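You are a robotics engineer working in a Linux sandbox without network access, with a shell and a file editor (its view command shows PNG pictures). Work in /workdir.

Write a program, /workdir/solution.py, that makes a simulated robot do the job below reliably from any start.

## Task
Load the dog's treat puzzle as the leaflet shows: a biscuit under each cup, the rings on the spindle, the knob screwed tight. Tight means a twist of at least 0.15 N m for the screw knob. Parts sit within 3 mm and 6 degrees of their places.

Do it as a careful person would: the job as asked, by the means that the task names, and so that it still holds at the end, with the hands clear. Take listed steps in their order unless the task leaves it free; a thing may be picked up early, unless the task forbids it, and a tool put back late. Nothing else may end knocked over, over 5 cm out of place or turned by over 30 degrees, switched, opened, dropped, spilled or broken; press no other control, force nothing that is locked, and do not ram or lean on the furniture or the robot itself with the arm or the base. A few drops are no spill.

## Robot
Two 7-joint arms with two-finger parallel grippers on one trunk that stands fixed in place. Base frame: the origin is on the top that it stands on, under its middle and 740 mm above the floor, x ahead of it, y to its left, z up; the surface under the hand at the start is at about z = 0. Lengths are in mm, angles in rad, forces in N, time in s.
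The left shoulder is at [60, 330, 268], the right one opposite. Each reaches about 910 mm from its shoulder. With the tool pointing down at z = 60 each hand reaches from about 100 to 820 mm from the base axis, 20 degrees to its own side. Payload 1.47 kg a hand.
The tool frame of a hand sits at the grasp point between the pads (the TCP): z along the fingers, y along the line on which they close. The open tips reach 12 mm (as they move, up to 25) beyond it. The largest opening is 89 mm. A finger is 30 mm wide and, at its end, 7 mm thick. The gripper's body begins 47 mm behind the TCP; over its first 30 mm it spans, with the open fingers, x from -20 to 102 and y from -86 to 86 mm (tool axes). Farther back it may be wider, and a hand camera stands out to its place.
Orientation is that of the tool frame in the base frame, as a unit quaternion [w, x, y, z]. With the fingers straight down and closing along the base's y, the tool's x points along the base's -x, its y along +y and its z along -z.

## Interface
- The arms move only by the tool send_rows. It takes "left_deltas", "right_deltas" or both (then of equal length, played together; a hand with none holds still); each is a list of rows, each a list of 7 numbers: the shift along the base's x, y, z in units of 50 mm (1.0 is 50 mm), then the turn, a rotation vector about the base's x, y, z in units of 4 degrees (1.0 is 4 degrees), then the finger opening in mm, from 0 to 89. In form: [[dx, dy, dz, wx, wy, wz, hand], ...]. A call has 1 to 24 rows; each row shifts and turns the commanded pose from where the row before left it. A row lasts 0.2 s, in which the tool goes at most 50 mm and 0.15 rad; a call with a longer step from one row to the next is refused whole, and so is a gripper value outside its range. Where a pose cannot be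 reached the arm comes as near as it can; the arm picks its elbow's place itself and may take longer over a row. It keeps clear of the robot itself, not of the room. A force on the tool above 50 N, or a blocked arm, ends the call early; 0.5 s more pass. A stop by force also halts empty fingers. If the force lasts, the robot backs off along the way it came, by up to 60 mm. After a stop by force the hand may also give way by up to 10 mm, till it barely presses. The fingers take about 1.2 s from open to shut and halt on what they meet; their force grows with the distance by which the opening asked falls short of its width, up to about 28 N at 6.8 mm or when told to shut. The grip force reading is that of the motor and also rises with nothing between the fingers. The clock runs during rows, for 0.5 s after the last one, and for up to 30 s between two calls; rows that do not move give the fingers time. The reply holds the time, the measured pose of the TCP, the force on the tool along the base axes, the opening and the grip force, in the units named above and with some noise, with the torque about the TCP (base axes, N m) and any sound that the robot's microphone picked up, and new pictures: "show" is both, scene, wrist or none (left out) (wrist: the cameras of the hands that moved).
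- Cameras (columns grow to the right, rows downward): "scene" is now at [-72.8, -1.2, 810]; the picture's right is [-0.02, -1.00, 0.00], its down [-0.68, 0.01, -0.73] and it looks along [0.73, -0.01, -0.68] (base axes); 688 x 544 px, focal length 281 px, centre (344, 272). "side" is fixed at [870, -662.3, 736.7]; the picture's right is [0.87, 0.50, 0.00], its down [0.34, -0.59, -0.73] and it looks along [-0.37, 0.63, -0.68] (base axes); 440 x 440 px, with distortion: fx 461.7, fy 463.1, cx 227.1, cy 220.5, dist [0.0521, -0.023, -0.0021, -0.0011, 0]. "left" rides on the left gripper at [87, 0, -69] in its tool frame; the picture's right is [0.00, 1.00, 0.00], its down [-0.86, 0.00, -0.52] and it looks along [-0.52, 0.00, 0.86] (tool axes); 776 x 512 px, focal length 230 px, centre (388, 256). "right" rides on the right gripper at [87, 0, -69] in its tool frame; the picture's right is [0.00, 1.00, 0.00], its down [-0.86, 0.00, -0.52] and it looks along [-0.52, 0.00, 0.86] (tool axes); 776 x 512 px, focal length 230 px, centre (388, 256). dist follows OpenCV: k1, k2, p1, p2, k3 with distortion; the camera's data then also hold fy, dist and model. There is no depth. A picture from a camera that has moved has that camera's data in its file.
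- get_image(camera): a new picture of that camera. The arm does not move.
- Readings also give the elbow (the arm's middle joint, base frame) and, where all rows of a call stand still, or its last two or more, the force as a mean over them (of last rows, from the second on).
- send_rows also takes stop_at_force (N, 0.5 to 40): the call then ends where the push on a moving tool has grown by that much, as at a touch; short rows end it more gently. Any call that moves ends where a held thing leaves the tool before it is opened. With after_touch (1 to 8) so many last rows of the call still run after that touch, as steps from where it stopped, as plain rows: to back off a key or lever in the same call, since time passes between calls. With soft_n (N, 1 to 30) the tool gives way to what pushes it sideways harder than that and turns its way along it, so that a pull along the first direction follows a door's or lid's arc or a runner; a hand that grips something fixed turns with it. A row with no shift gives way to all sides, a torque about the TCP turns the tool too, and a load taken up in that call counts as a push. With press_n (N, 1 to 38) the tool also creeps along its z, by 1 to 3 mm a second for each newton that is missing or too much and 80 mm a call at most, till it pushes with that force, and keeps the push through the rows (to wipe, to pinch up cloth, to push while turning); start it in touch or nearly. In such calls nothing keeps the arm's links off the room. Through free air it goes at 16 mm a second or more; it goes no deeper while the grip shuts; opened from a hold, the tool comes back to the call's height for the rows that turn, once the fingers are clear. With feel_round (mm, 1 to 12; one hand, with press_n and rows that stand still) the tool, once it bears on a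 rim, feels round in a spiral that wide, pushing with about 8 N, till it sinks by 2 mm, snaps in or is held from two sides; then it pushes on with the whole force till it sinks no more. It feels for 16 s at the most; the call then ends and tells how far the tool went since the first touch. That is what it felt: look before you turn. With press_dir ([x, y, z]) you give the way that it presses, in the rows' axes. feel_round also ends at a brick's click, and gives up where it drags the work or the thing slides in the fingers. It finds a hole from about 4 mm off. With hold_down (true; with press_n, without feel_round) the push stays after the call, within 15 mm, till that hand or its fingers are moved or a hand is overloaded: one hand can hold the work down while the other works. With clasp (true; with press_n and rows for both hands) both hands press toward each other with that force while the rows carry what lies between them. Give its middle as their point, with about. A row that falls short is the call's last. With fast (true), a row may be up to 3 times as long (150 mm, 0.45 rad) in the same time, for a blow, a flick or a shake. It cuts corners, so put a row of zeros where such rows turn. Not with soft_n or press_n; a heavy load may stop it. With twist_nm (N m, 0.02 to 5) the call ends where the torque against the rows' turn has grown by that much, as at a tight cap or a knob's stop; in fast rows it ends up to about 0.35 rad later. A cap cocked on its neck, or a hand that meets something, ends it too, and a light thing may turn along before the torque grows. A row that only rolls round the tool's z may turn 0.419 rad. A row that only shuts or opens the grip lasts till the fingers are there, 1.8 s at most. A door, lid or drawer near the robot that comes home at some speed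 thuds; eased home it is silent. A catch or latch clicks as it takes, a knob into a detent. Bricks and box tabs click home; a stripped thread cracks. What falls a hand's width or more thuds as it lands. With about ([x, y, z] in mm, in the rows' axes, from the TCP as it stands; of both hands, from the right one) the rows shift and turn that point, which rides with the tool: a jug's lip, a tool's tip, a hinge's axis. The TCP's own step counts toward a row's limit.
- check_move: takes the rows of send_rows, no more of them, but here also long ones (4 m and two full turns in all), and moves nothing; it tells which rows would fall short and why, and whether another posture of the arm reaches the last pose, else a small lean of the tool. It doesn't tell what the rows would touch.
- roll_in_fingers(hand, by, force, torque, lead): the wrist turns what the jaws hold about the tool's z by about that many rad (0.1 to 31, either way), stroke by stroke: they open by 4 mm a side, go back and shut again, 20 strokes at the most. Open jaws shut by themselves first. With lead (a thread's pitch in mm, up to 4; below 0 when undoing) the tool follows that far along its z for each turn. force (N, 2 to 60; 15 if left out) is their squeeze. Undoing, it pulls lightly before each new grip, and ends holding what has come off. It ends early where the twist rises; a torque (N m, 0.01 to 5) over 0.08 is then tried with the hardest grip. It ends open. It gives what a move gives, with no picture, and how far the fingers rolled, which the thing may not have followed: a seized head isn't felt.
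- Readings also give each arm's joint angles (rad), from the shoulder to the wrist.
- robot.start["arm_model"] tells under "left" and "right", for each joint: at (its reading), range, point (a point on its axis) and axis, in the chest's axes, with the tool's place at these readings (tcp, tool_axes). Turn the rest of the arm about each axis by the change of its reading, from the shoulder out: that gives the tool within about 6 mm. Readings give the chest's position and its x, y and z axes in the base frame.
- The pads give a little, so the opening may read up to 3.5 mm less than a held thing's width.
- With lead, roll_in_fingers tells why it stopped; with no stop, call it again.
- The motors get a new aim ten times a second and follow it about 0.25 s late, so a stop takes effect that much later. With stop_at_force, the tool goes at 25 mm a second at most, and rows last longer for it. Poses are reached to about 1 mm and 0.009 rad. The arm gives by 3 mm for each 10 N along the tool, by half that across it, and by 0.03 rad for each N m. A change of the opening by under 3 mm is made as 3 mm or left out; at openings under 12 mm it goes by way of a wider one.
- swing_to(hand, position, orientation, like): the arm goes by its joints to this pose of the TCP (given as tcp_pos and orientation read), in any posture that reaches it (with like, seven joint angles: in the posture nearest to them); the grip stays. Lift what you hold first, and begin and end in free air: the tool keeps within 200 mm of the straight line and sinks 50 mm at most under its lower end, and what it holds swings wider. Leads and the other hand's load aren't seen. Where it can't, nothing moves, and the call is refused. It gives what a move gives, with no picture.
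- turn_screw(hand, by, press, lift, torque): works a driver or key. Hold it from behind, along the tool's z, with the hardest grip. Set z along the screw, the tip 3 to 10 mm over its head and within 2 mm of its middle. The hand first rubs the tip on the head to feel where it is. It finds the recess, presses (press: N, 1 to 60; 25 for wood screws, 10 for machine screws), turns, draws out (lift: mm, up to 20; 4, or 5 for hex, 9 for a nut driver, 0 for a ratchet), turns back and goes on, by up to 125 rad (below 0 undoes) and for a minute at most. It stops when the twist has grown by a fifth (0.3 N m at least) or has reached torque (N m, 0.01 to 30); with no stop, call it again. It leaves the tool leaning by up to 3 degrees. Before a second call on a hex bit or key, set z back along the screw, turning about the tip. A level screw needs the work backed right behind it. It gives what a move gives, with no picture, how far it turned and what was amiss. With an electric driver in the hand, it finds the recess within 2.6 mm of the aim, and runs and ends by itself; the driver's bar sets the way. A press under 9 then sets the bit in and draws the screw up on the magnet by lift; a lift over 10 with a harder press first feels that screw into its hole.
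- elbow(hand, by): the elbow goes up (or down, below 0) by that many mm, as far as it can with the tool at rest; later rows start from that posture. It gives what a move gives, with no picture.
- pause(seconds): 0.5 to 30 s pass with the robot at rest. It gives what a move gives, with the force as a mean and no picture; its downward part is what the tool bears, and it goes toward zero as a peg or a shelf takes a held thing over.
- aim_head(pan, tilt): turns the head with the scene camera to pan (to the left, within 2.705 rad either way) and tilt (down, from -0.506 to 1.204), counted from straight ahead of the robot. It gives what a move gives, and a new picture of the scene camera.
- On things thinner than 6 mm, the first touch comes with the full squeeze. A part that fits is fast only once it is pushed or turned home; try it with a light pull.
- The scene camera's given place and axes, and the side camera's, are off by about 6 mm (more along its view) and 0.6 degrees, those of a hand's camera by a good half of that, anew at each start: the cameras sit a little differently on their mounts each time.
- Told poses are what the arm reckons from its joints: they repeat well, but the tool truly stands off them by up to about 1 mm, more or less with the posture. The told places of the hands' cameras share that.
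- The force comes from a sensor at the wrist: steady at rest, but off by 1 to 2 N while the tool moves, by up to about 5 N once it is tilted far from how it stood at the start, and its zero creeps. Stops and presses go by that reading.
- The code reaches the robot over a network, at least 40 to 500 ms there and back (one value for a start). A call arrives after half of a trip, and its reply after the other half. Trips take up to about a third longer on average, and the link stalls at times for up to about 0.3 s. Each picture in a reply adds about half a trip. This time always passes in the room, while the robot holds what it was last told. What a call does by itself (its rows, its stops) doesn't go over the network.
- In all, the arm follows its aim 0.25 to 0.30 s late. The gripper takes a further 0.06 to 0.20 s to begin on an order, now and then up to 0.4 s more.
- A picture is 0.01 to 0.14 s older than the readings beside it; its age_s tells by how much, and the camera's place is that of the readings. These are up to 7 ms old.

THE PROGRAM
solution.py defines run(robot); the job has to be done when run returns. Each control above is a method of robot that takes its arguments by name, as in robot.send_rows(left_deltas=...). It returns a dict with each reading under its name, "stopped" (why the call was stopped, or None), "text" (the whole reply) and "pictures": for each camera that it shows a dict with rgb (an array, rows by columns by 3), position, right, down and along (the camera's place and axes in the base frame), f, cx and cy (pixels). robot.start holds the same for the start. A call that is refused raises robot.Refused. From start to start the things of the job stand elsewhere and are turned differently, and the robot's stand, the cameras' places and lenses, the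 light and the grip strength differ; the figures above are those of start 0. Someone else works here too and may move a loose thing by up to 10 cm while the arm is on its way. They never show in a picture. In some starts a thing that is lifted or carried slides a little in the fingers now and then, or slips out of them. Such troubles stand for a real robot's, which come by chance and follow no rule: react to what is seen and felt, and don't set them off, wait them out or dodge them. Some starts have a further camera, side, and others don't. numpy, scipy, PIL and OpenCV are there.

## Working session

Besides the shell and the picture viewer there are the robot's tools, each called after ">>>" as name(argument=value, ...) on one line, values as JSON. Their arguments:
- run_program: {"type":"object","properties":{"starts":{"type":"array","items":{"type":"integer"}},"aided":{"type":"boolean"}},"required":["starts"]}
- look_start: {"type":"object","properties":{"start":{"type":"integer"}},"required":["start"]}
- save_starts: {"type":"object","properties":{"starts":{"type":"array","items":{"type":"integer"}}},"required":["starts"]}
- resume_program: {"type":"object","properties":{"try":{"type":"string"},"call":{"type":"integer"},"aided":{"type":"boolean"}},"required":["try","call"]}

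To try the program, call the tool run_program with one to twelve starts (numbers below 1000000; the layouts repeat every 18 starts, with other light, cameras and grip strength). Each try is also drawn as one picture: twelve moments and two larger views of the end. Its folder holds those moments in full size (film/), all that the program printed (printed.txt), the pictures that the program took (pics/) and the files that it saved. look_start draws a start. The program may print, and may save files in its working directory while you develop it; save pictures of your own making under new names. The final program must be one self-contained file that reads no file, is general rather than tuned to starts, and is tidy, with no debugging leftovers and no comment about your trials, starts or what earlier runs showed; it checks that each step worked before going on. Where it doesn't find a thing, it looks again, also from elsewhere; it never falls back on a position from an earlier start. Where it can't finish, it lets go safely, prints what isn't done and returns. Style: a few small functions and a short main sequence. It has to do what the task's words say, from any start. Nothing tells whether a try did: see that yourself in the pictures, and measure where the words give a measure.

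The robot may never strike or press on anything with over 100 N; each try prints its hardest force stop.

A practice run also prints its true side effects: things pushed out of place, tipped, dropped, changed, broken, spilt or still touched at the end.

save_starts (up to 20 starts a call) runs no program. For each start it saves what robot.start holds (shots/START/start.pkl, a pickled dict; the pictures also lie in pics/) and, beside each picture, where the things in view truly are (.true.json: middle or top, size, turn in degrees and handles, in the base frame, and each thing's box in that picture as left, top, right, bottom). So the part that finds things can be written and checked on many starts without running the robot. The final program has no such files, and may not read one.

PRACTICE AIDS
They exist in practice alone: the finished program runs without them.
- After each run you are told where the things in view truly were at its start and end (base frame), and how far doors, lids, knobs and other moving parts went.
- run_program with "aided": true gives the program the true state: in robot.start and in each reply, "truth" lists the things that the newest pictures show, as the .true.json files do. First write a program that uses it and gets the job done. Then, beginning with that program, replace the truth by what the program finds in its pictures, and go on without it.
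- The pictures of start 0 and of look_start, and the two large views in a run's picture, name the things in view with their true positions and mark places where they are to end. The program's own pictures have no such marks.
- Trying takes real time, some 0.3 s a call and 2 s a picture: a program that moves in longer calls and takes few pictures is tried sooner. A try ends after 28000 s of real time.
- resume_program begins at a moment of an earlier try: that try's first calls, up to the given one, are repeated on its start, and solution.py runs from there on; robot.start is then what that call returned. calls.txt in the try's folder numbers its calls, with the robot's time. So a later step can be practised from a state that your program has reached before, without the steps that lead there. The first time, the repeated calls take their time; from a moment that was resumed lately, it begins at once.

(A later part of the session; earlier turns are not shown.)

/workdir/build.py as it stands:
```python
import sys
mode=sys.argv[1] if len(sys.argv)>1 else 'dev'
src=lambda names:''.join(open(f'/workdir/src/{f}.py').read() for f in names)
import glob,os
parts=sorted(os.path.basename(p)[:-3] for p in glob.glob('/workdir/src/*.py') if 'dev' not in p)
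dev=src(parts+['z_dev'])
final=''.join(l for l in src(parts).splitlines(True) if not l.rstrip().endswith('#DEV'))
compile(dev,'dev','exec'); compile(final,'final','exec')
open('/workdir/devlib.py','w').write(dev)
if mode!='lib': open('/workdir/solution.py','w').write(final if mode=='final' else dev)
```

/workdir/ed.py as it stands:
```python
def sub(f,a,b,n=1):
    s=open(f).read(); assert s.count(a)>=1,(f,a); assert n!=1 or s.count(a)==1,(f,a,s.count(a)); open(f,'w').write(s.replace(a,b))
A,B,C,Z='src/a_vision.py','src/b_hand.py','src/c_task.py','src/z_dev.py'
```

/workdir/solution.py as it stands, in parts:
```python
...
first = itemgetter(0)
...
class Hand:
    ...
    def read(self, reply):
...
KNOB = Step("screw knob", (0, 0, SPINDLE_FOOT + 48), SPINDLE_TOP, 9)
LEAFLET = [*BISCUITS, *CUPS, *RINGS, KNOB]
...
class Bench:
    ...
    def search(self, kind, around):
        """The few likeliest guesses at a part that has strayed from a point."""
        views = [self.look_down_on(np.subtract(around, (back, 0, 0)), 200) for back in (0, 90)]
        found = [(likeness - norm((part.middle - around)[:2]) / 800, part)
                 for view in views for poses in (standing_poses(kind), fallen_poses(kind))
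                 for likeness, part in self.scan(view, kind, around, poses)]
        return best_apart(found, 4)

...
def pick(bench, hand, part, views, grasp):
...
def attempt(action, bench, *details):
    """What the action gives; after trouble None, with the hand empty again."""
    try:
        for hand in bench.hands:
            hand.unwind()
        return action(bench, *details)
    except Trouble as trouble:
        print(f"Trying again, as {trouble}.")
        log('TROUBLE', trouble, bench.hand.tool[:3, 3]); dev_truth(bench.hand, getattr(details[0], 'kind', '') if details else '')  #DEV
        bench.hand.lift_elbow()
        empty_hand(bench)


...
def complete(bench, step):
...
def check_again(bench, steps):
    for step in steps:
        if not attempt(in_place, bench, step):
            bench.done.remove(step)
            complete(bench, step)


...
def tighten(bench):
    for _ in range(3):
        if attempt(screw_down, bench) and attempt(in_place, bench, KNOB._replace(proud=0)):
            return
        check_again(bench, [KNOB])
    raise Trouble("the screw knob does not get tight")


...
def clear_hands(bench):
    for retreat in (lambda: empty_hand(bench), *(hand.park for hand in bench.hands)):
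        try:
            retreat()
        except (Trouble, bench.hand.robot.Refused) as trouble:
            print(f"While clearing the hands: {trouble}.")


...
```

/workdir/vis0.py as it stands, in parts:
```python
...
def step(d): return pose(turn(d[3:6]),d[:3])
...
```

```bash
cd /workdir && python3 - <<'E'
from ed import *
sub(C,'''    except Trouble as trouble:
        print(f"Trying again, as {trouble}.")''','''    except (Trouble, bench.hand.robot.Refused) as trouble:
        print(f"Trying again, as {trouble}.")''')
E
python3 build.py final && wc -l solution.py && grep -n "DEV\|log(\|dev_\|pickle\|open(" solution.py; python3 - <<'E'
import ast,re
src=open('/workdir/solution.py').read(); t=ast.parse(src)
names=[]
for n in ast.walk(t):
    if isinstance(n,(ast.FunctionDef,ast.ClassDef)): names.append(n.name)
    if isinstance(n,ast.Name) and isinstance(n.ctx,ast.Store): names.append(n.id)
    if isinstance(n,ast.Attribute) and isinstance(n.ctx,ast.Store): names.append(n.attr)
    if isinstance(n,ast.alias): names.append(n.asname or n.name)
print([n for n in set(names) if len(re.findall(r'\b'+re.escape(n)+r'\b',src))<2])
print(sorted([(n.end_lineno-n.lineno+1,n.name) for n in ast.walk(t) if isinstance(n,ast.FunctionDef)])[-8:])
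E
sed -n '/^# -* the work top/,$p' solution.py
```

```text
1373 solution.py
['run']
[(19, 'insert'), (19, 'line_up'), (20, 'calibrate'), (20, 'screw_down'), (21, 'reconcile'), (21, 'sees'), (24, 'fit'), (25, 'reach_for')]
# ---------------------------------------------------------------- the work top

# place: the foot of the part in the board's frame; mouth: the height where it
# enters; proud: how far above its place it may stay till it is screwed down.
Step = namedtuple("Step", "kind place mouth proud", defaults=(0,))
BISCUITS = [Step("marrow biscuit", (s.x, s.y, BOARD_TOP), BOARD_TOP + 5) for s in SEATS.values()]
CUPS = [Step(f"{c} cup", (s.x, s.y, BOARD_TOP), BOARD_TOP + 8) for c, s in SEATS.items()]
RINGS = [Step(kind, (0, 0, SPINDLE_FOOT + 12 * n), SPINDLE_TOP)
         for n, kind in enumerate(("ring biscuit", "chew ring") * 2)]
KNOB = Step("screw knob", (0, 0, SPINDLE_FOOT + 48), SPINDLE_TOP, 9)
LEAFLET = [*BISCUITS, *CUPS, *RINGS, KNOB]

BOARD_LOOKOUTS = [(500, -50, 0), (500, 80, 0), (500, -180, 0)]
LOOKOUTS = {"parts tray": (520, 260, 0), "treat tray": (520, -360, 0)}
SAME_TILT = (3, 3, 3, 0.1, 0.1, 6)     # the slack of a fit that shifts a part, but does not tip it
ELSEWHERE = [(x, y, 0) for x in (450, 650) for y in (-50, -330, 230)]
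LEANS = [radians(angle) * way for angle in (10, 20) for way in level(np.arange(8) * pi / 4)]


def symmetry(kind):
    """The turn after which a part looks the same, or 0 for a round one."""
    sides = KINDS[kind].shape[0].sides
    return 2 * pi / sides if sides else 0


def standing_poses(kind):
    yaws = np.arange(0, symmetry(kind), radians(9)) if symmetry(kind) else [0]
    return [pose(turn=(0, 0, yaw)) for yaw in yaws]


def fallen_poses(kind):
    """The ways in which a part may lean or lie, each with its foot at the origin."""
    leans = (30, 60, 90) if KINDS[kind].treat else (30, 60, 90, 115, 180)
    face_down = pose(turn=(0, 0, -KINDS[kind].shape[0].phase))
    poses = [pose(turn=(0, 0, yaw)) @ pose(turn=(0, lean, 0)) @ face_down
             for yaw, lean in radians(grid(np.arange(0, 360, 15), leans))]
    return [nudged(T, -Thing(kind, T).foot) for T in poses]


def locate(views, guess, others, rise):
    """The likeness and the pose of the best match near the guess, or up to rise above it."""
    def graded(rough):
        part = fit(views, rough, (3, 3, 3, 3, 3, 6), others)
        return grade(views, part, others), part

    searches = [([guess.T] + [guess.turned(lean) for lean in LEANS], 6)]
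    for poses in standing_poses(guess.kind), fallen_poses(guess.kind):
        searches.append(([nudged(T, guess.foot) for T in poses], 12))
    found = [graded(guess)]
    for poses, aside in searches:
        if max(found, key=first)[0] < SURE:
            shifts = grid(span(aside, 2), span(aside, 2), np.arange(-4, rise + 2, 2))
            found += map(graded, candidates(views, guess.kind, poses, shifts, others))
    likeness, part = max(found, key=first)
    if likeness < SURE or part.lies:
        found.append(graded(part.flipped()))
    return max(found, key=lambda match: match[0] + 0.04 * match[1].T[2, 2])


class Bench:
    """What is known of the things on the top, and the two hands that work there."""

    def __init__(self, robot):
        self.hands = Hand(robot, "left"), Hand(robot, "right")
        self.hand = self.hands[0]
        self.board = None
        self.trays, self.loose, self.done = [], [], []
        self.bumps = []         # points where the fingers met something unseen

    def use(self, hand):
        """Makes this hand the working one, with the other out of its way."""
        for other in self.hands:
            if other is not hand:
                other.park()
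        self.hand = hand
        return hand

    def use_nearest(self, point):
        return self.use(self.hands[int(point[1] < 0)])

    def look_down_on(self, point, height):
        """A view from straight above, by the working hand if it gets there."""
        hand = self.hand
        if not hand.reaches(hand.viewpoint(point, height)):
            hand = self.use_nearest(point)
        hand.travel(hand.viewpoint(point, height))
        return hand.look()

    def look_twice(self, point, aside=(0, 45, 0)):
        """Two close views, from either side of a point."""
        sides = sorted((point + aside, point - aside), key=lambda p: -abs(p[1]))
        return [self.look_down_on(side, 150) for side in sides]

    def placed(self, step):
        return Thing(step.kind, self.board.T @ pose(step.place))

    def fixed(self):
        """The board, and the parts that are in their places on it."""
        return [self.board] + [self.placed(step) for step in self.done]

    def on_board(self, part):
        """The board and its load, without this part."""
        return [t for t in self.fixed() if t is self.board or norm(t.middle - part.middle) > 10]

    def around(self, part):
        """Everything that may hide some of this part."""
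        return self.on_board(part) + [t for t in self.loose if norm(t.middle - part.middle) > 18]

    def floor(self, points):
        """The height of what lies under these points: the board, a tray or the top."""
        heights = np.zeros(len(points))
        for thing in [*self.trays, self.board]:
            half, top = (150, BOARD_TOP) if thing is self.board else (85 + thing.shape[0].long, 4)
            heights[(np.abs(apply(inv(thing.T), points)[:, :2]) < (half, 85)).all(1)] = top
        return heights

    def obstacles(self, part):
        """Points on everything but this part."""
        points = [apply(self.board.T, grid(span(150, 6), span(84, 6), [BOARD_TOP]))]
        for thing in self.fixed() + self.trays + self.loose:
            if thing is not part:
                points.append(apply(thing.T, edges(thing.shape, np.array([1e3, 0, 0]))[0]))
        points = np.vstack(points + self.bumps)
        away = norm(points[:, :2] - part.middle[:2], axis=1)
        return points[away > KINDS[part.kind].width / 2 - 3]

    def beside(self, part):
        """The points of those obstacles that a hand on this part could meet."""
        points = self.obstacles(part)
        near = norm(points - part.middle, axis=1) < 160
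        return points[near & (points[:, 2] > part.foot[2] + 1)]

    def track_board(self, views, steps=(), held=()):
        """Brings the board's pose up to date. These steps' parts may be on it already."""
        def refined(guess):
            T = nudged(upright(guess.T), (0, 0, -guess.T[2, 3]))
            others = [*held, *(Thing(s.kind, T @ pose(s.place)) for s in (*self.done, *steps))]
            board = fit(views, Thing("board", T), (3, 3, 0.7, 0.15, 0.15, 2), others)
            return views[0].likeness(board, others), board

        if len(views[0].outline(self.board, [*held, *self.fixed()[1:]])[0]) < 130:
            return              # the hand hides too much of it to tell
        found = [refined(self.board)]
        if found[0][0] < SURE:
            found += map(refined, search_board(views[0], self.board.middle))
        likeness, board = max(found, key=first)
        if likeness < LIKELY - 0.05:
            raise Trouble("the puzzle board is not where it was")
        self.board = board

    def note(self, part):
        """Makes this the first of the loose parts, in place of what was thought to be there."""
        self.forget(part)
        self.loose.insert(0, part)

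    def forget(self, part):
        self.loose = [t for t in self.loose if norm((t.middle - part.middle)[:2]) > 15]

    def release(self):
        """Lets go, and notes the part as standing under the hand."""
        part = Thing(self.hand.held.kind, upright(self.hand.carried().T))
        part.T[:3, 3] = self.hand.carried().foot
        part.T[2, 3] = self.floor(part.T[None, :3, 3])[0]
        self.loose.insert(0, part)
        self.hand.let_go(9)

    def inspect(self, guess, views, others, rise=10):
        """The part that the views show near the guess, or None. In doubt it adds two more."""
        likeness, part = locate(views, guess, others, rise)
        if likeness < SURE:
            views += self.look_twice(guess.middle, (45, 0, 0))
            likeness, part = locate(views, guess, others, rise)
        return part if likeness > LIKELY else None

    def scan(self, view, kind, around, poses):
        """What looks like a part not yet known, in one of these poses, with its likeness."""
        spots = grid(span(210, 3), span(210, 3), [0]) + (*around[:2], 0)
        spots = spots[spots[:, 0] > NEAREST - 40]
        spots[:, 2] = self.floor(spots)
        fixed = self.fixed()
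        for rough in candidates([view], kind, poses, spots, fixed, 12):
            part = fit([view], rough, (3, 3, 2, 0.1, 0.1, 6), fixed)
            likeness = grade([view], part, fixed)
            new = all(norm(part.middle - t.middle) > 16 for t in fixed + self.loose)
            if new and likeness > 0.3:
                yield likeness, part

    def find_board(self, around):
        """Looks for the board near a point, and calibrates the working hand's camera on it."""
        self.board = calibrate(self.hand, around)
        return self.board

    def take_stock(self, tray):
        """Notes a tray, and those of its parts that are plain to see."""
        lookout = LOOKOUTS[tray]
        view = self.look_down_on(lookout, 200)
        self.trays += filter(None, [search_tray(view, tray, lookout)])
        for kind, count in Counter(step.kind for step in LEAFLET).items():
            if ("biscuit" in kind) == (tray == "treat tray"):
                found = sorted(self.scan(view, kind, lookout, standing_poses(kind)), key=first)
                for likeness, part in found[-count:]:
                    if likeness > SURE:
                        self.note(part)

    def search(self, kind, around):
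        """The few likeliest guesses at a part that has strayed from a point."""
        views = [self.look_down_on(np.subtract(around, (back, 0, 0)), 200) for back in (0, 90)]
        found = [(likeness - norm((part.middle - around)[:2]) / 800, part)
                 for view in views for poses in (standing_poses(kind), fallen_poses(kind))
                 for likeness, part in self.scan(view, kind, around, poses)]
        return best_apart(found, 4)

    def guesses(self, kind):
        """Where a part may be: as last seen, then near there, then anywhere on the top."""
        for part in [t for t in self.loose if t.kind == kind]:
            yield part
            yield from self.search(kind, part.middle)
        for lookout in (*LOOKOUTS.values(), *ELSEWHERE):
            yield from self.search(kind, lookout)

    def find(self, kind):
        """A loose part of this kind, freshly seen from several sides, and these views."""
        for guess in self.guesses(kind):
            self.loose = [t for t in self.loose if t is not guess]
            self.use_nearest(guess.middle)
            views, others = self.look_twice(guess.middle), self.around(guess)
            part = self.inspect(guess, views, others)
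            if part and all(norm(part.middle - t.middle) > 9 for t in self.fixed()[1:]):
                if tilt(part.T) < radians(6):
                    part = fit(views, Thing(kind, upright(part.T)), SAME_TILT, others)
                self.note(part)
                self.trays = [track_tray(views[0], tray) if norm(tray.middle - part.middle) < 200
                              else tray for tray in self.trays]
                return part, views
        raise Trouble(f"no {kind} is to be seen")


# ---------------------------------------------------------------- picking

# aside: the tool's offset along its x; spare: how much wider than the part it
# opens; lift: how much higher than usual it grips.
Grasp = namedtuple("Grasp", "yaw pitch aside spare lift", defaults=(0, 0, 14, 0))


def hold_on(part, yaw):
    """The width between the jaws, and the point that the finger tips go down to."""
    kind = KINDS[part.kind]
    if not part.lies:
        return kind.width, apply(part.T, (0, 0, kind.hold))
    across, point = level(yaw + pi / 2), apply(part.T, (0, 0, part.shape[0].z1 / 2))
    extent = (part.points - point) @ across
    point += across * (extent.min() + extent.max()) / 2
    point[2] = max(point[2] - 14, part.foot[2] + 1.5)
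    return np.ptp(extent), point


def shallowness(grasp):
    """How much higher the tips are at the part's middle than at their lowest corner."""
    return 15 * abs(np.sin(grasp.pitch)) - grasp.aside * np.sin(grasp.pitch) + grasp.lift


def grasp_pose(part, grasp):
    width, point = hold_on(part, grasp.yaw)
    tips = tool_pose(point + (0, 0, shallowness(grasp)), grasp.yaw, grasp.pitch)
    return tips @ pose((grasp.aside, 0, -tip(width)))


def clearance(tool, width, spare, obstacles):
    """The least gap between the obstacles and the hand as it opens round this width."""
    x, y, z = apply(inv(tool), obstacles).T
    end, half, gap = tip(width), (width + spare) / 2, 50
    for back, front, side, low in ((-15, 15, half + 7, end), (-15, 15, half + 14, end - 14),
                                   (-19, 19, half + 30, end - 37), (-20, 102, 86, -47)):
        out = np.array([np.maximum(back - x, x - front), np.abs(y) - side, z - low])
        gap = np.min(norm(np.maximum(out, 0), axis=0) + np.minimum(out.max(0), 0), initial=gap)
    return gap


def best_grasp(part, yaw, pitch, obstacles, lifts=(0,)):
    """The deepest and most central grasp that keeps clear of the obstacles, and its cost."""
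    width, graded = hold_on(part, yaw)[0], []
    for style in grid(span(10 + 5 * (width // 25), 5), (7, 14), lifts):
        grasp = Grasp(yaw, pitch, *style)
        gap = clearance(grasp_pose(part, grasp), width, grasp.spare, obstacles)
        graded.append((10 * np.exp(-gap / 3) + (grasp.aside / 12) ** 2 + (14 - grasp.spare) / 10
                       + 3 * abs(pitch) + np.exp((shallowness(grasp) - 4) / 1.5), grasp))
    return min(graded, key=first)


def goal_poses(bench, step):
    """The poses of a part in its place that are as good as each other."""
    yaws = np.arange(0, 2 * pi - 1e-6, symmetry(step.kind) or radians(15))
    return [bench.board.T @ pose(step.place, (0, 0, yaw)) for yaw in yaws]


def routes(bench, step, part, grasp):
    """The hands and goals that this grasp allows, with how awkward each is."""
    start = grasp_pose(part, grasp)
    for hand in bench.hands:
        for goal in goal_poses(bench, step) if hand.reaches(start) else ():
            end = goal @ inv(part.T) @ start
            if hand.reaches(end):
                turns = [wrap(hand.yaw(T) - hand.outward(T[:3, 3])) for T in (start, end)]
                yield 0.3 * norm(turns) ** 2 + 0.5 * (hand.sign * part.middle[1] < -20), hand, goal


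def plan(bench, step, part):
    """The best hand, grasp and goal for bringing the part to its place."""
    obstacles, plans = bench.beside(part), []
    for yaw, pitch in radians(grid(np.arange(0, 360, 5), (0, 10, 20, 28))):
        route = min(routes(bench, step, part, Grasp(yaw, pitch)), key=first, default=None)
        if route:
            awkwardness, hand, goal = route
            cost, grasp = best_grasp(part, yaw, pitch, obstacles)
            plans.append((cost + awkwardness, hand, grasp, goal))
    if not plans:
        raise Trouble(f"the {part.kind} is out of reach")
    return min(plans, key=first)[1:]


def reach_for(bench, hand, part, views, grasp):
    """Lowers the open fingers round a part; gives the part as it was seen on the way."""
    others = bench.around(part)
    if hand is not bench.hand:      # each arm is off in its own way, so it looks for itself
        bench.use(hand)
        views = bench.look_twice(part.middle)
        part = fit(views, part, SAME_TILT, others)
        bench.use(hand)
    hand.opening = hold_on(part, grasp.yaw)[0] + grasp.spare
    ready = nudged(grasp_pose(part, grasp), (0, 0, 26))
    hand.travel(ready)
    if hand.feel(ready, 4) > 3:
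        raise Trouble(f"something is in the way of the {part.kind}")
    view = hand.look()
    seen = fit([*views, view], part, SAME_TILT, others)
    if view.likeness(seen, others) < LIKELY - 0.2:
        raise Trouble(f"the {part.kind} is not where it was")
    goal = grasp_pose(seen, grasp)
    hand.move(nudged(goal, (0, 0, 24)))
    if hand.feel(goal) > 2.5:
        aside = hand.opening / 2 + 3
        tips = grid((-10, 0, 10), (-aside, aside), [tip(hand.opening)])
        bench.bumps.append(apply(hand.tool, tips))
        raise Trouble(f"the fingers met something beside the {part.kind}")
    return seen


def pick(bench, hand, part, views, grasp):
    seen = reach_for(bench, hand, part, views, grasp)
    hand.grip(hold_on(seen, grasp.yaw)[0], KINDS[part.kind].treat)
    held = Thing(part.kind, inv(hand.tool) @ seen.T)
    axis = held.T[:3, 2]        # the jaws centre the part and square it up
    held.T = nudged(held.turned(np.cross(axis, axis * (1, 0, 1))), (0, -held.middle[1], 0))
    hand.held, hand.source = held, seen.T
    bench.forget(part)
    bench.bumps.clear()
    if not hand.grips():
        raise Trouble(f"the fingers missed the {part.kind}")


# ---------------------------------------------------------------- parts that have fallen

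PITCHES = radians(np.arange(-24, 49, 6))


def plan_righting(bench, part):
    """The best hand and grasp for a part that leans or lies, and the pitch to end at."""
    obstacles, plans = bench.beside(part), []
    along = np.arctan2(-part.T[1, 2], -part.T[0, 2])
    ways = [(along + pi * (sense < 0), pitch, sense) for sense, pitch in grid((1, -1), PITCHES)]
    ways += [(along + pi / 2, 0, 0), (along - pi / 2, 0, 0)]      # by its ends, to get it free
    for yaw, pitch, sense in ways:
        last = np.clip(pitch + sense * tilt(part.T), PITCHES[0], PITCHES[-1])
        left = tilt(part.T) - abs(last - pitch)
        cost, grasp = best_grasp(part, yaw, pitch, obstacles, (0, 3, 6))
        cost += 8 * left + 6 * (left > radians(31))
        plans += [(cost + 0.5 * (hand.sign * part.middle[1] < 0), hand, grasp, last)
                  for hand in bench.hands if hand.reaches(grasp_pose(part, grasp))]
    if not plans:
        raise Trouble(f"the fallen {part.kind} is out of reach")
    return min(plans, key=first)[1:]


def free_spot(bench, pitch):
    """The tool's pose that rests the held part where there is most room, best in a tray."""
    hand = bench.hand
    obstacles, options = bench.obstacles(hand.carried()), []
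    spots = grid(np.arange(440, 620, 15), hand.sign * np.arange(60, 440, 15), [0])
    spots[:, 2] = bench.floor(spots)
    for yaw in hand.sign * radians((90, 115, 140)):
        tool = tool_pose((0, 0, 0), yaw, pitch)
        tool = nudged(tool, -hand.carried(tool).foot)
        for spot in spots:
            goal = nudged(tool, spot)
            room = min(norm(obstacles[:, :2] - spot[:2], axis=1).min() - 30, 20)
            if room > 0 and hand.reaches(goal):
                room = min(room, clearance(goal, hand.gripped, 14, obstacles))
                options.append((room + 2 * spot[2] - abs(spot[1]) / 50 - abs(yaw), goal))
    if not options:
        raise Trouble(f"there is no room to stand the {hand.held.kind} up")
    return max(options, key=first)[1]


def stand_up(bench, part, views):
    """Turns a fallen part as far upright as the wrist allows, and lets it settle."""
    hand, grasp, pitch = plan_righting(bench, part)
    pick(bench, hand, part, views, grasp)
    hand.set_down(free_spot(bench, pitch))
    bench.release()


# ---------------------------------------------------------------- placing

PUSHES = {"press_n": 5}, {"press_n": 4, "feel_round": 3}      # for a part that binds on its way in


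def watch_held(hand, view):
    """Follows the held part where it slid in the fingers."""
    axes, expected = view.tool[:3, :3], hand.carried()
    slack = (0.1, 0.5, 2, 0.5, 2, 2)
    part = fit([view], expected, slack, axes=axes)
    swivels = [expected.turned(angle * axes[:, 1]) for angle in radians(span(24, 4))]
    for poses, least in ([expected.T], LIKELY - 0.1), (swivels, LIKELY):
        for rough in candidates([view], part.kind, poses, np.outer(span(10, 0.7), axes[:, 2])):
            slid = fit([view], rough, slack, axes=axes)
            if view.likeness(slid) > max(view.likeness(part) + 0.08, least):
                part = slid
    shift, turn = between(expected.T, part.T)
    if norm(shift) > 1.5 or norm(turn) > radians(4):
        hand.held = Thing(part.kind, inv(view.tool) @ part.T)


def seating_pose(bench, step):
    """The tool's pose that puts the held part in its place, with the least turn."""
    T = upright(bench.hand.carried().T)
    if symmetry(step.kind):
        spin = min((between(T, goal)[1] for goal in goal_poses(bench, step)), key=norm)
        T = nudged(T, turn=(0, 0, spin[2]))
    T[:3, 3] = bench.placed(step).T[:3, 3]
    return T @ inv(bench.hand.held.T)


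def line_up(bench, step):
    """Brings the held part to just above its place, by sight; gives the pose to end at."""
    hand = bench.hand
    for _ in range(4):
        view = hand.look()
        watch_held(hand, view)
        bench.track_board([view], held=[hand.carried()])
        seated = seating_pose(bench, step)
        hover = nudged(seated, (0, 0, step.mouth - step.place[2] + 5))
        shift, turn = between(hand.tool, hover)
        if norm(shift[:2]) < 0.6 and abs(shift[2]) < 2 and norm(turn) < radians(0.8):
            break
        if norm(shift[:2]) > 15:
            hand.travel(hover)
        else:
            hand.move(nudged(hover, (0, 0, max(0, -shift[2]))))
        if hand.tool[2, 3] > hover[2, 3] + 2:
            hand.feel(hover, 4)
    return seated


def insert(bench, step):
    """Lowers the held part till it bears in its place."""
    hand = bench.hand

    def blocked(seated):
        hand.feel(nudged(seated, (0, 0, -2)))
        return hand.tool[2, 3] - seated[2, 3] > step.proud + 3.5

    for _ in range(3):
        seated = line_up(bench, step)
        if not blocked(seated):
            return
        for push in () if "biscuit" in step.kind else PUSHES:
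            hand.rest(2, press_dir=[0, 0, -1], **push)
            seated[:2, 3] = hand.tool[:2, 3]
            if not blocked(seated):
                return
        hand.move(nudged(hand.tool, (0, 0, 4)))
    raise Trouble(f"the {step.kind} does not go in")


def headroom(bench, part, goal):
    """The height at which a part is carried clear of what stands near its way."""
    points = bench.obstacles(part)
    way = np.linspace(part.T[:2, 3], goal[:2, 3], 30)
    near = norm(points[:, None, :2] - way, axis=2).min(1) < KINDS[part.kind].width / 2 + 45
    return np.max(points[near, 2], initial=30) + 15


def load(bench, step):
    """Brings a part to its place, or at least onto its foot if it has fallen."""
    part, views = bench.find(step.kind)
    if tilt(part.T) > radians(10):
        return stand_up(bench, part, views)
    hand, grasp, goal = plan(bench, step, part)
    pick(bench, hand, part, views, grasp)
    hand.travel(goal @ inv(hand.held.T), headroom(bench, part, goal))
    insert(bench, step)
    hand.let_go()


def empty_hand(bench):
    """Sets a held part back where it came from, or notes where it was lost."""
    hand = bench.hand
    try:
        if hand.held and hand.grips():
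            hand.set_down(hand.source @ inv(hand.held.T))
    except Trouble:
        if hand.grips():
            hand.feel(nudged(hand.tool, (0, 0, -hand.carried().foot[2])), 4)
    if hand.held:
        bench.release()


def in_place(bench, step):
    """Whether the step's part is seen in its place. One that sits askew is noted as loose."""
    views = bench.look_twice(bench.placed(step).middle)
    bench.track_board(views, [step])
    expected = bench.placed(step)
    guess = Thing(step.kind, nudged(expected.T, (0, 0, step.proud)))
    part = bench.inspect(guess, views, bench.on_board(guess), step.mouth - step.place[2])
    if not part:
        return False
    shift = part.middle - expected.middle
    down = -3 < shift[2] < 1.2 * step.proud + 2.5
    if down and norm(shift[:2]) < 2.8 and tilt(part.T) < radians(5):
        bench.forget(part)
        return True
    bench.note(part)
    return False


def attempt(action, bench, *details):
    """What the action gives; after trouble None, with the hand empty again."""
    try:
        for hand in bench.hands:
            hand.unwind()
        return action(bench, *details)
    except (Trouble, bench.hand.robot.Refused) as trouble:
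        print(f"Trying again, as {trouble}.")
        bench.hand.lift_elbow()
        empty_hand(bench)


def survey(bench):
    """Finds the board, the trays and the parts, and calibrates both cameras on the way."""
    for hand, tray in zip(bench.hands, LOOKOUTS):
        bench.use(hand)
        lookouts = [bench.board.middle if bench.board else BOARD_LOOKOUTS[0], *BOARD_LOOKOUTS]
        if not any(attempt(Bench.find_board, bench, around) for around in lookouts):
            raise Trouble("the puzzle board was not found")
        bench.take_stock(tray)


def complete(bench, step):
    for _ in range(8):
        attempt(load, bench, step)
        if attempt(in_place, bench, step):
            return bench.done.append(step)
    raise Trouble(f"the {step.kind} could not be put in its place")


def check_again(bench, steps):
    for step in steps:
        if not attempt(in_place, bench, step):
            bench.done.remove(step)
            complete(bench, step)


# ---------------------------------------------------------------- the knob

TIGHT = 0.2             # N m
THREAD = 1.75           # the spindle's pitch
STROKE = 2.8            # longer ones near the wrist's limit, where the elbow starts to wander


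def bears_twist(hand):
    """Grips the knob and turns it on in small steps; tells whether it then bears TIGHT."""
    slack = hand.twist
    hand.grip(KINDS[KNOB.kind].width)
    for _ in range(15):
        hand.send([(np.zeros(3), (0, 0, radians(-0.8)))] + [(np.zeros(3), np.zeros(3))] * 2)
        if hand.twist - slack > TIGHT:
            return True
    return False


def screw_down(bench):
    """Turns the knob till it stops; tells whether it is tight."""
    guess = Thing(KNOB.kind, nudged(bench.placed(KNOB).T, (0, 0, 6)))
    hand = bench.use_nearest(guess.middle)
    views = bench.look_twice(guess.middle)
    knob = bench.inspect(guess, views, bench.on_board(guess))
    if not knob or tilt(knob.T) > radians(10):
        raise Trouble("the screw knob is not on the spindle")
    yaw = hand.outward(knob.middle)
    knob = reach_for(bench, hand, Thing(KNOB.kind, upright(knob.T)), views, Grasp(yaw))
    for _ in range(20):
        hand.move(tool_pose((*knob.middle[:2], hand.tool[2, 3]), yaw + STROKE / 2))
        reply = hand.read(hand.robot.roll_in_fingers(
            hand=hand.side, by=STROKE, force=15, torque=TIGHT, lead=THREAD))
        hand.opening = hand.width
        if reply["stopped"]:
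            break
    tight = bears_twist(hand)
    hand.let_go()
    return tight


def tighten(bench):
    for _ in range(3):
        if attempt(screw_down, bench) and attempt(in_place, bench, KNOB._replace(proud=0)):
            return
        check_again(bench, [KNOB])
    raise Trouble("the screw knob does not get tight")


# ---------------------------------------------------------------- the job

def clear_hands(bench):
    for retreat in (lambda: empty_hand(bench), *(hand.park for hand in bench.hands)):
        try:
            retreat()
        except (Trouble, bench.hand.robot.Refused) as trouble:
            print(f"While clearing the hands: {trouble}.")


def run(robot):
    bench = Bench(robot)
    try:
        survey(bench)
        for step in BISCUITS:
            complete(bench, step)
        check_again(bench, BISCUITS[:-1])
        for step in (*CUPS, *RINGS, KNOB):
            complete(bench, step)
        tighten(bench)
        check_again(bench, CUPS)
        print("The puzzle is loaded and its knob is tight.")
    except (Trouble, robot.Refused) as trouble:
        left = [step.kind for step in LEAFLET if step not in bench.done]
        print(f"Stopped, as {trouble}. Not done: {', '.join(left + ['the knob checked tight'])}.")
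    clear_hands(bench)
```

View /workdir/runs/027_start105/film.png

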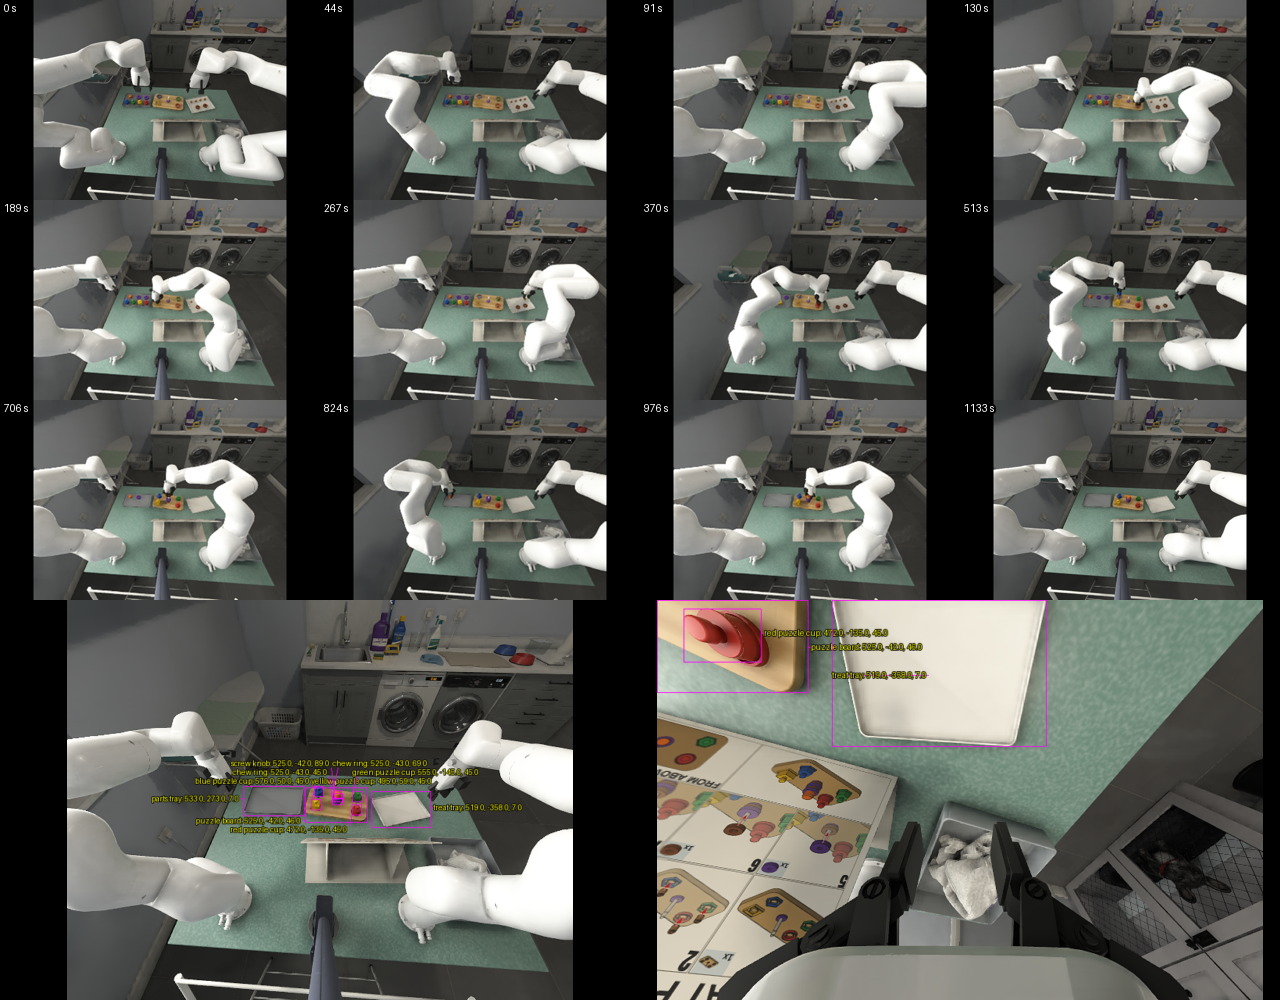

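```bash
cd /workdir && python3 - <<'E'
from ed import *
sub(C,'''SAME_TILT = (3, 3, 3, 0.1, 0.1, 6)     # the slack of a fit that shifts a part, but does not tip it
ELSEWHERE = [(x, y, 0) for x in (450, 650) for y in (-50, -330, 230)]
''','''ELSEWHERE = [(x, y, 0) for x in (450, 650) for y in (-50, -330, 230)]

SAME_TILT = (3, 3, 3, 0.1, 0.1, 6)      # the slack of a fit that does not tip the part
''')
sub(C,'''BOARD_LOOKOUTS = [''','''# Where the cameras are pointed in a search.
BOARD_LOOKOUTS = [''')
sub(C,'''STROKE = 2.8            # longer ones near the wrist's limit, where the elbow starts to wander''','''STROKE = 2.8            # the turn for each grip; it keeps the wrist well inside its range''')
sub(C,'''        self.bumps = []         # points where the fingers met something unseen
''','''        self.bumps = []         # points where the fingers met something unseen
        self.tight = False
''')
sub(C,'''def tighten(bench):
    for _ in range(3):
        if attempt(screw_down, bench) and attempt(in_place, bench, KNOB._replace(proud=0)):
            return
''','''def tighten(bench):
    """Screws the knob down till it both bears the twist and is seen to sit on the rings."""
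    for _ in range(3):
        if attempt(screw_down, bench) and attempt(in_place, bench, KNOB._replace(proud=0)):
            bench.tight = True
            return
''')
sub(C,'''        left = [step.kind for step in LEAFLET if step not in bench.done]
        print(f"Stopped, as {trouble}. Not done: {', '.join(left + ['the knob checked tight'])}.")
''','''        print(f"Stopped, as {trouble}. Not done: {', '.join(left_to_do(bench))}.")
''')
sub(C,'''def clear_hands(bench):
''','''def left_to_do(bench):
    left = [f"placing a {step.kind}" for step in LEAFLET if step not in bench.done]
    return left if bench.tight else [*left, "tightening the knob"]


def clear_hands(bench):
    """Sets down what is still held, and parks both hands."""
''')
sub(C,'''def complete(bench, step):
''','''def complete(bench, step):
    """Works at a step till its part is seen in its place."""
''')
sub(C,'''def check_again(bench, steps):
''','''def check_again(bench, steps):
    """Does those of these steps over whose parts are no longer in place."""
''')
sub(C,'''def pick(bench, hand, part, views, grasp):
''','''def pick(bench, hand, part, views, grasp):
    """Grips a part, and notes how it sits in the fingers."""
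''')
sub(C,'''        """The few likeliest guesses at a part that has strayed from a point."""
''','''        """The few likeliest guesses at a part that has strayed from a point.

        The second view shows what the fingers hide in the first.
        """
''')
sub(C,'''PUSHES = {"press_n": 5}, {"press_n": 4, "feel_round": 3}      # for a part that binds on its way in
''','''# For a part that binds on its way in, unless it is a biscuit, which might crumble.
PUSHES = {"press_n": 5}, {"press_n": 4, "feel_round": 3}
''')
E
python3 build.py final; awk 'length>100' solution.py; grep -n "DEV\|log(\|dev_\|pickle\|open(" solution.py; cp solution.py sol_final1.py; python3 -c "import solution; print('ok')"
```

```text
ok
```

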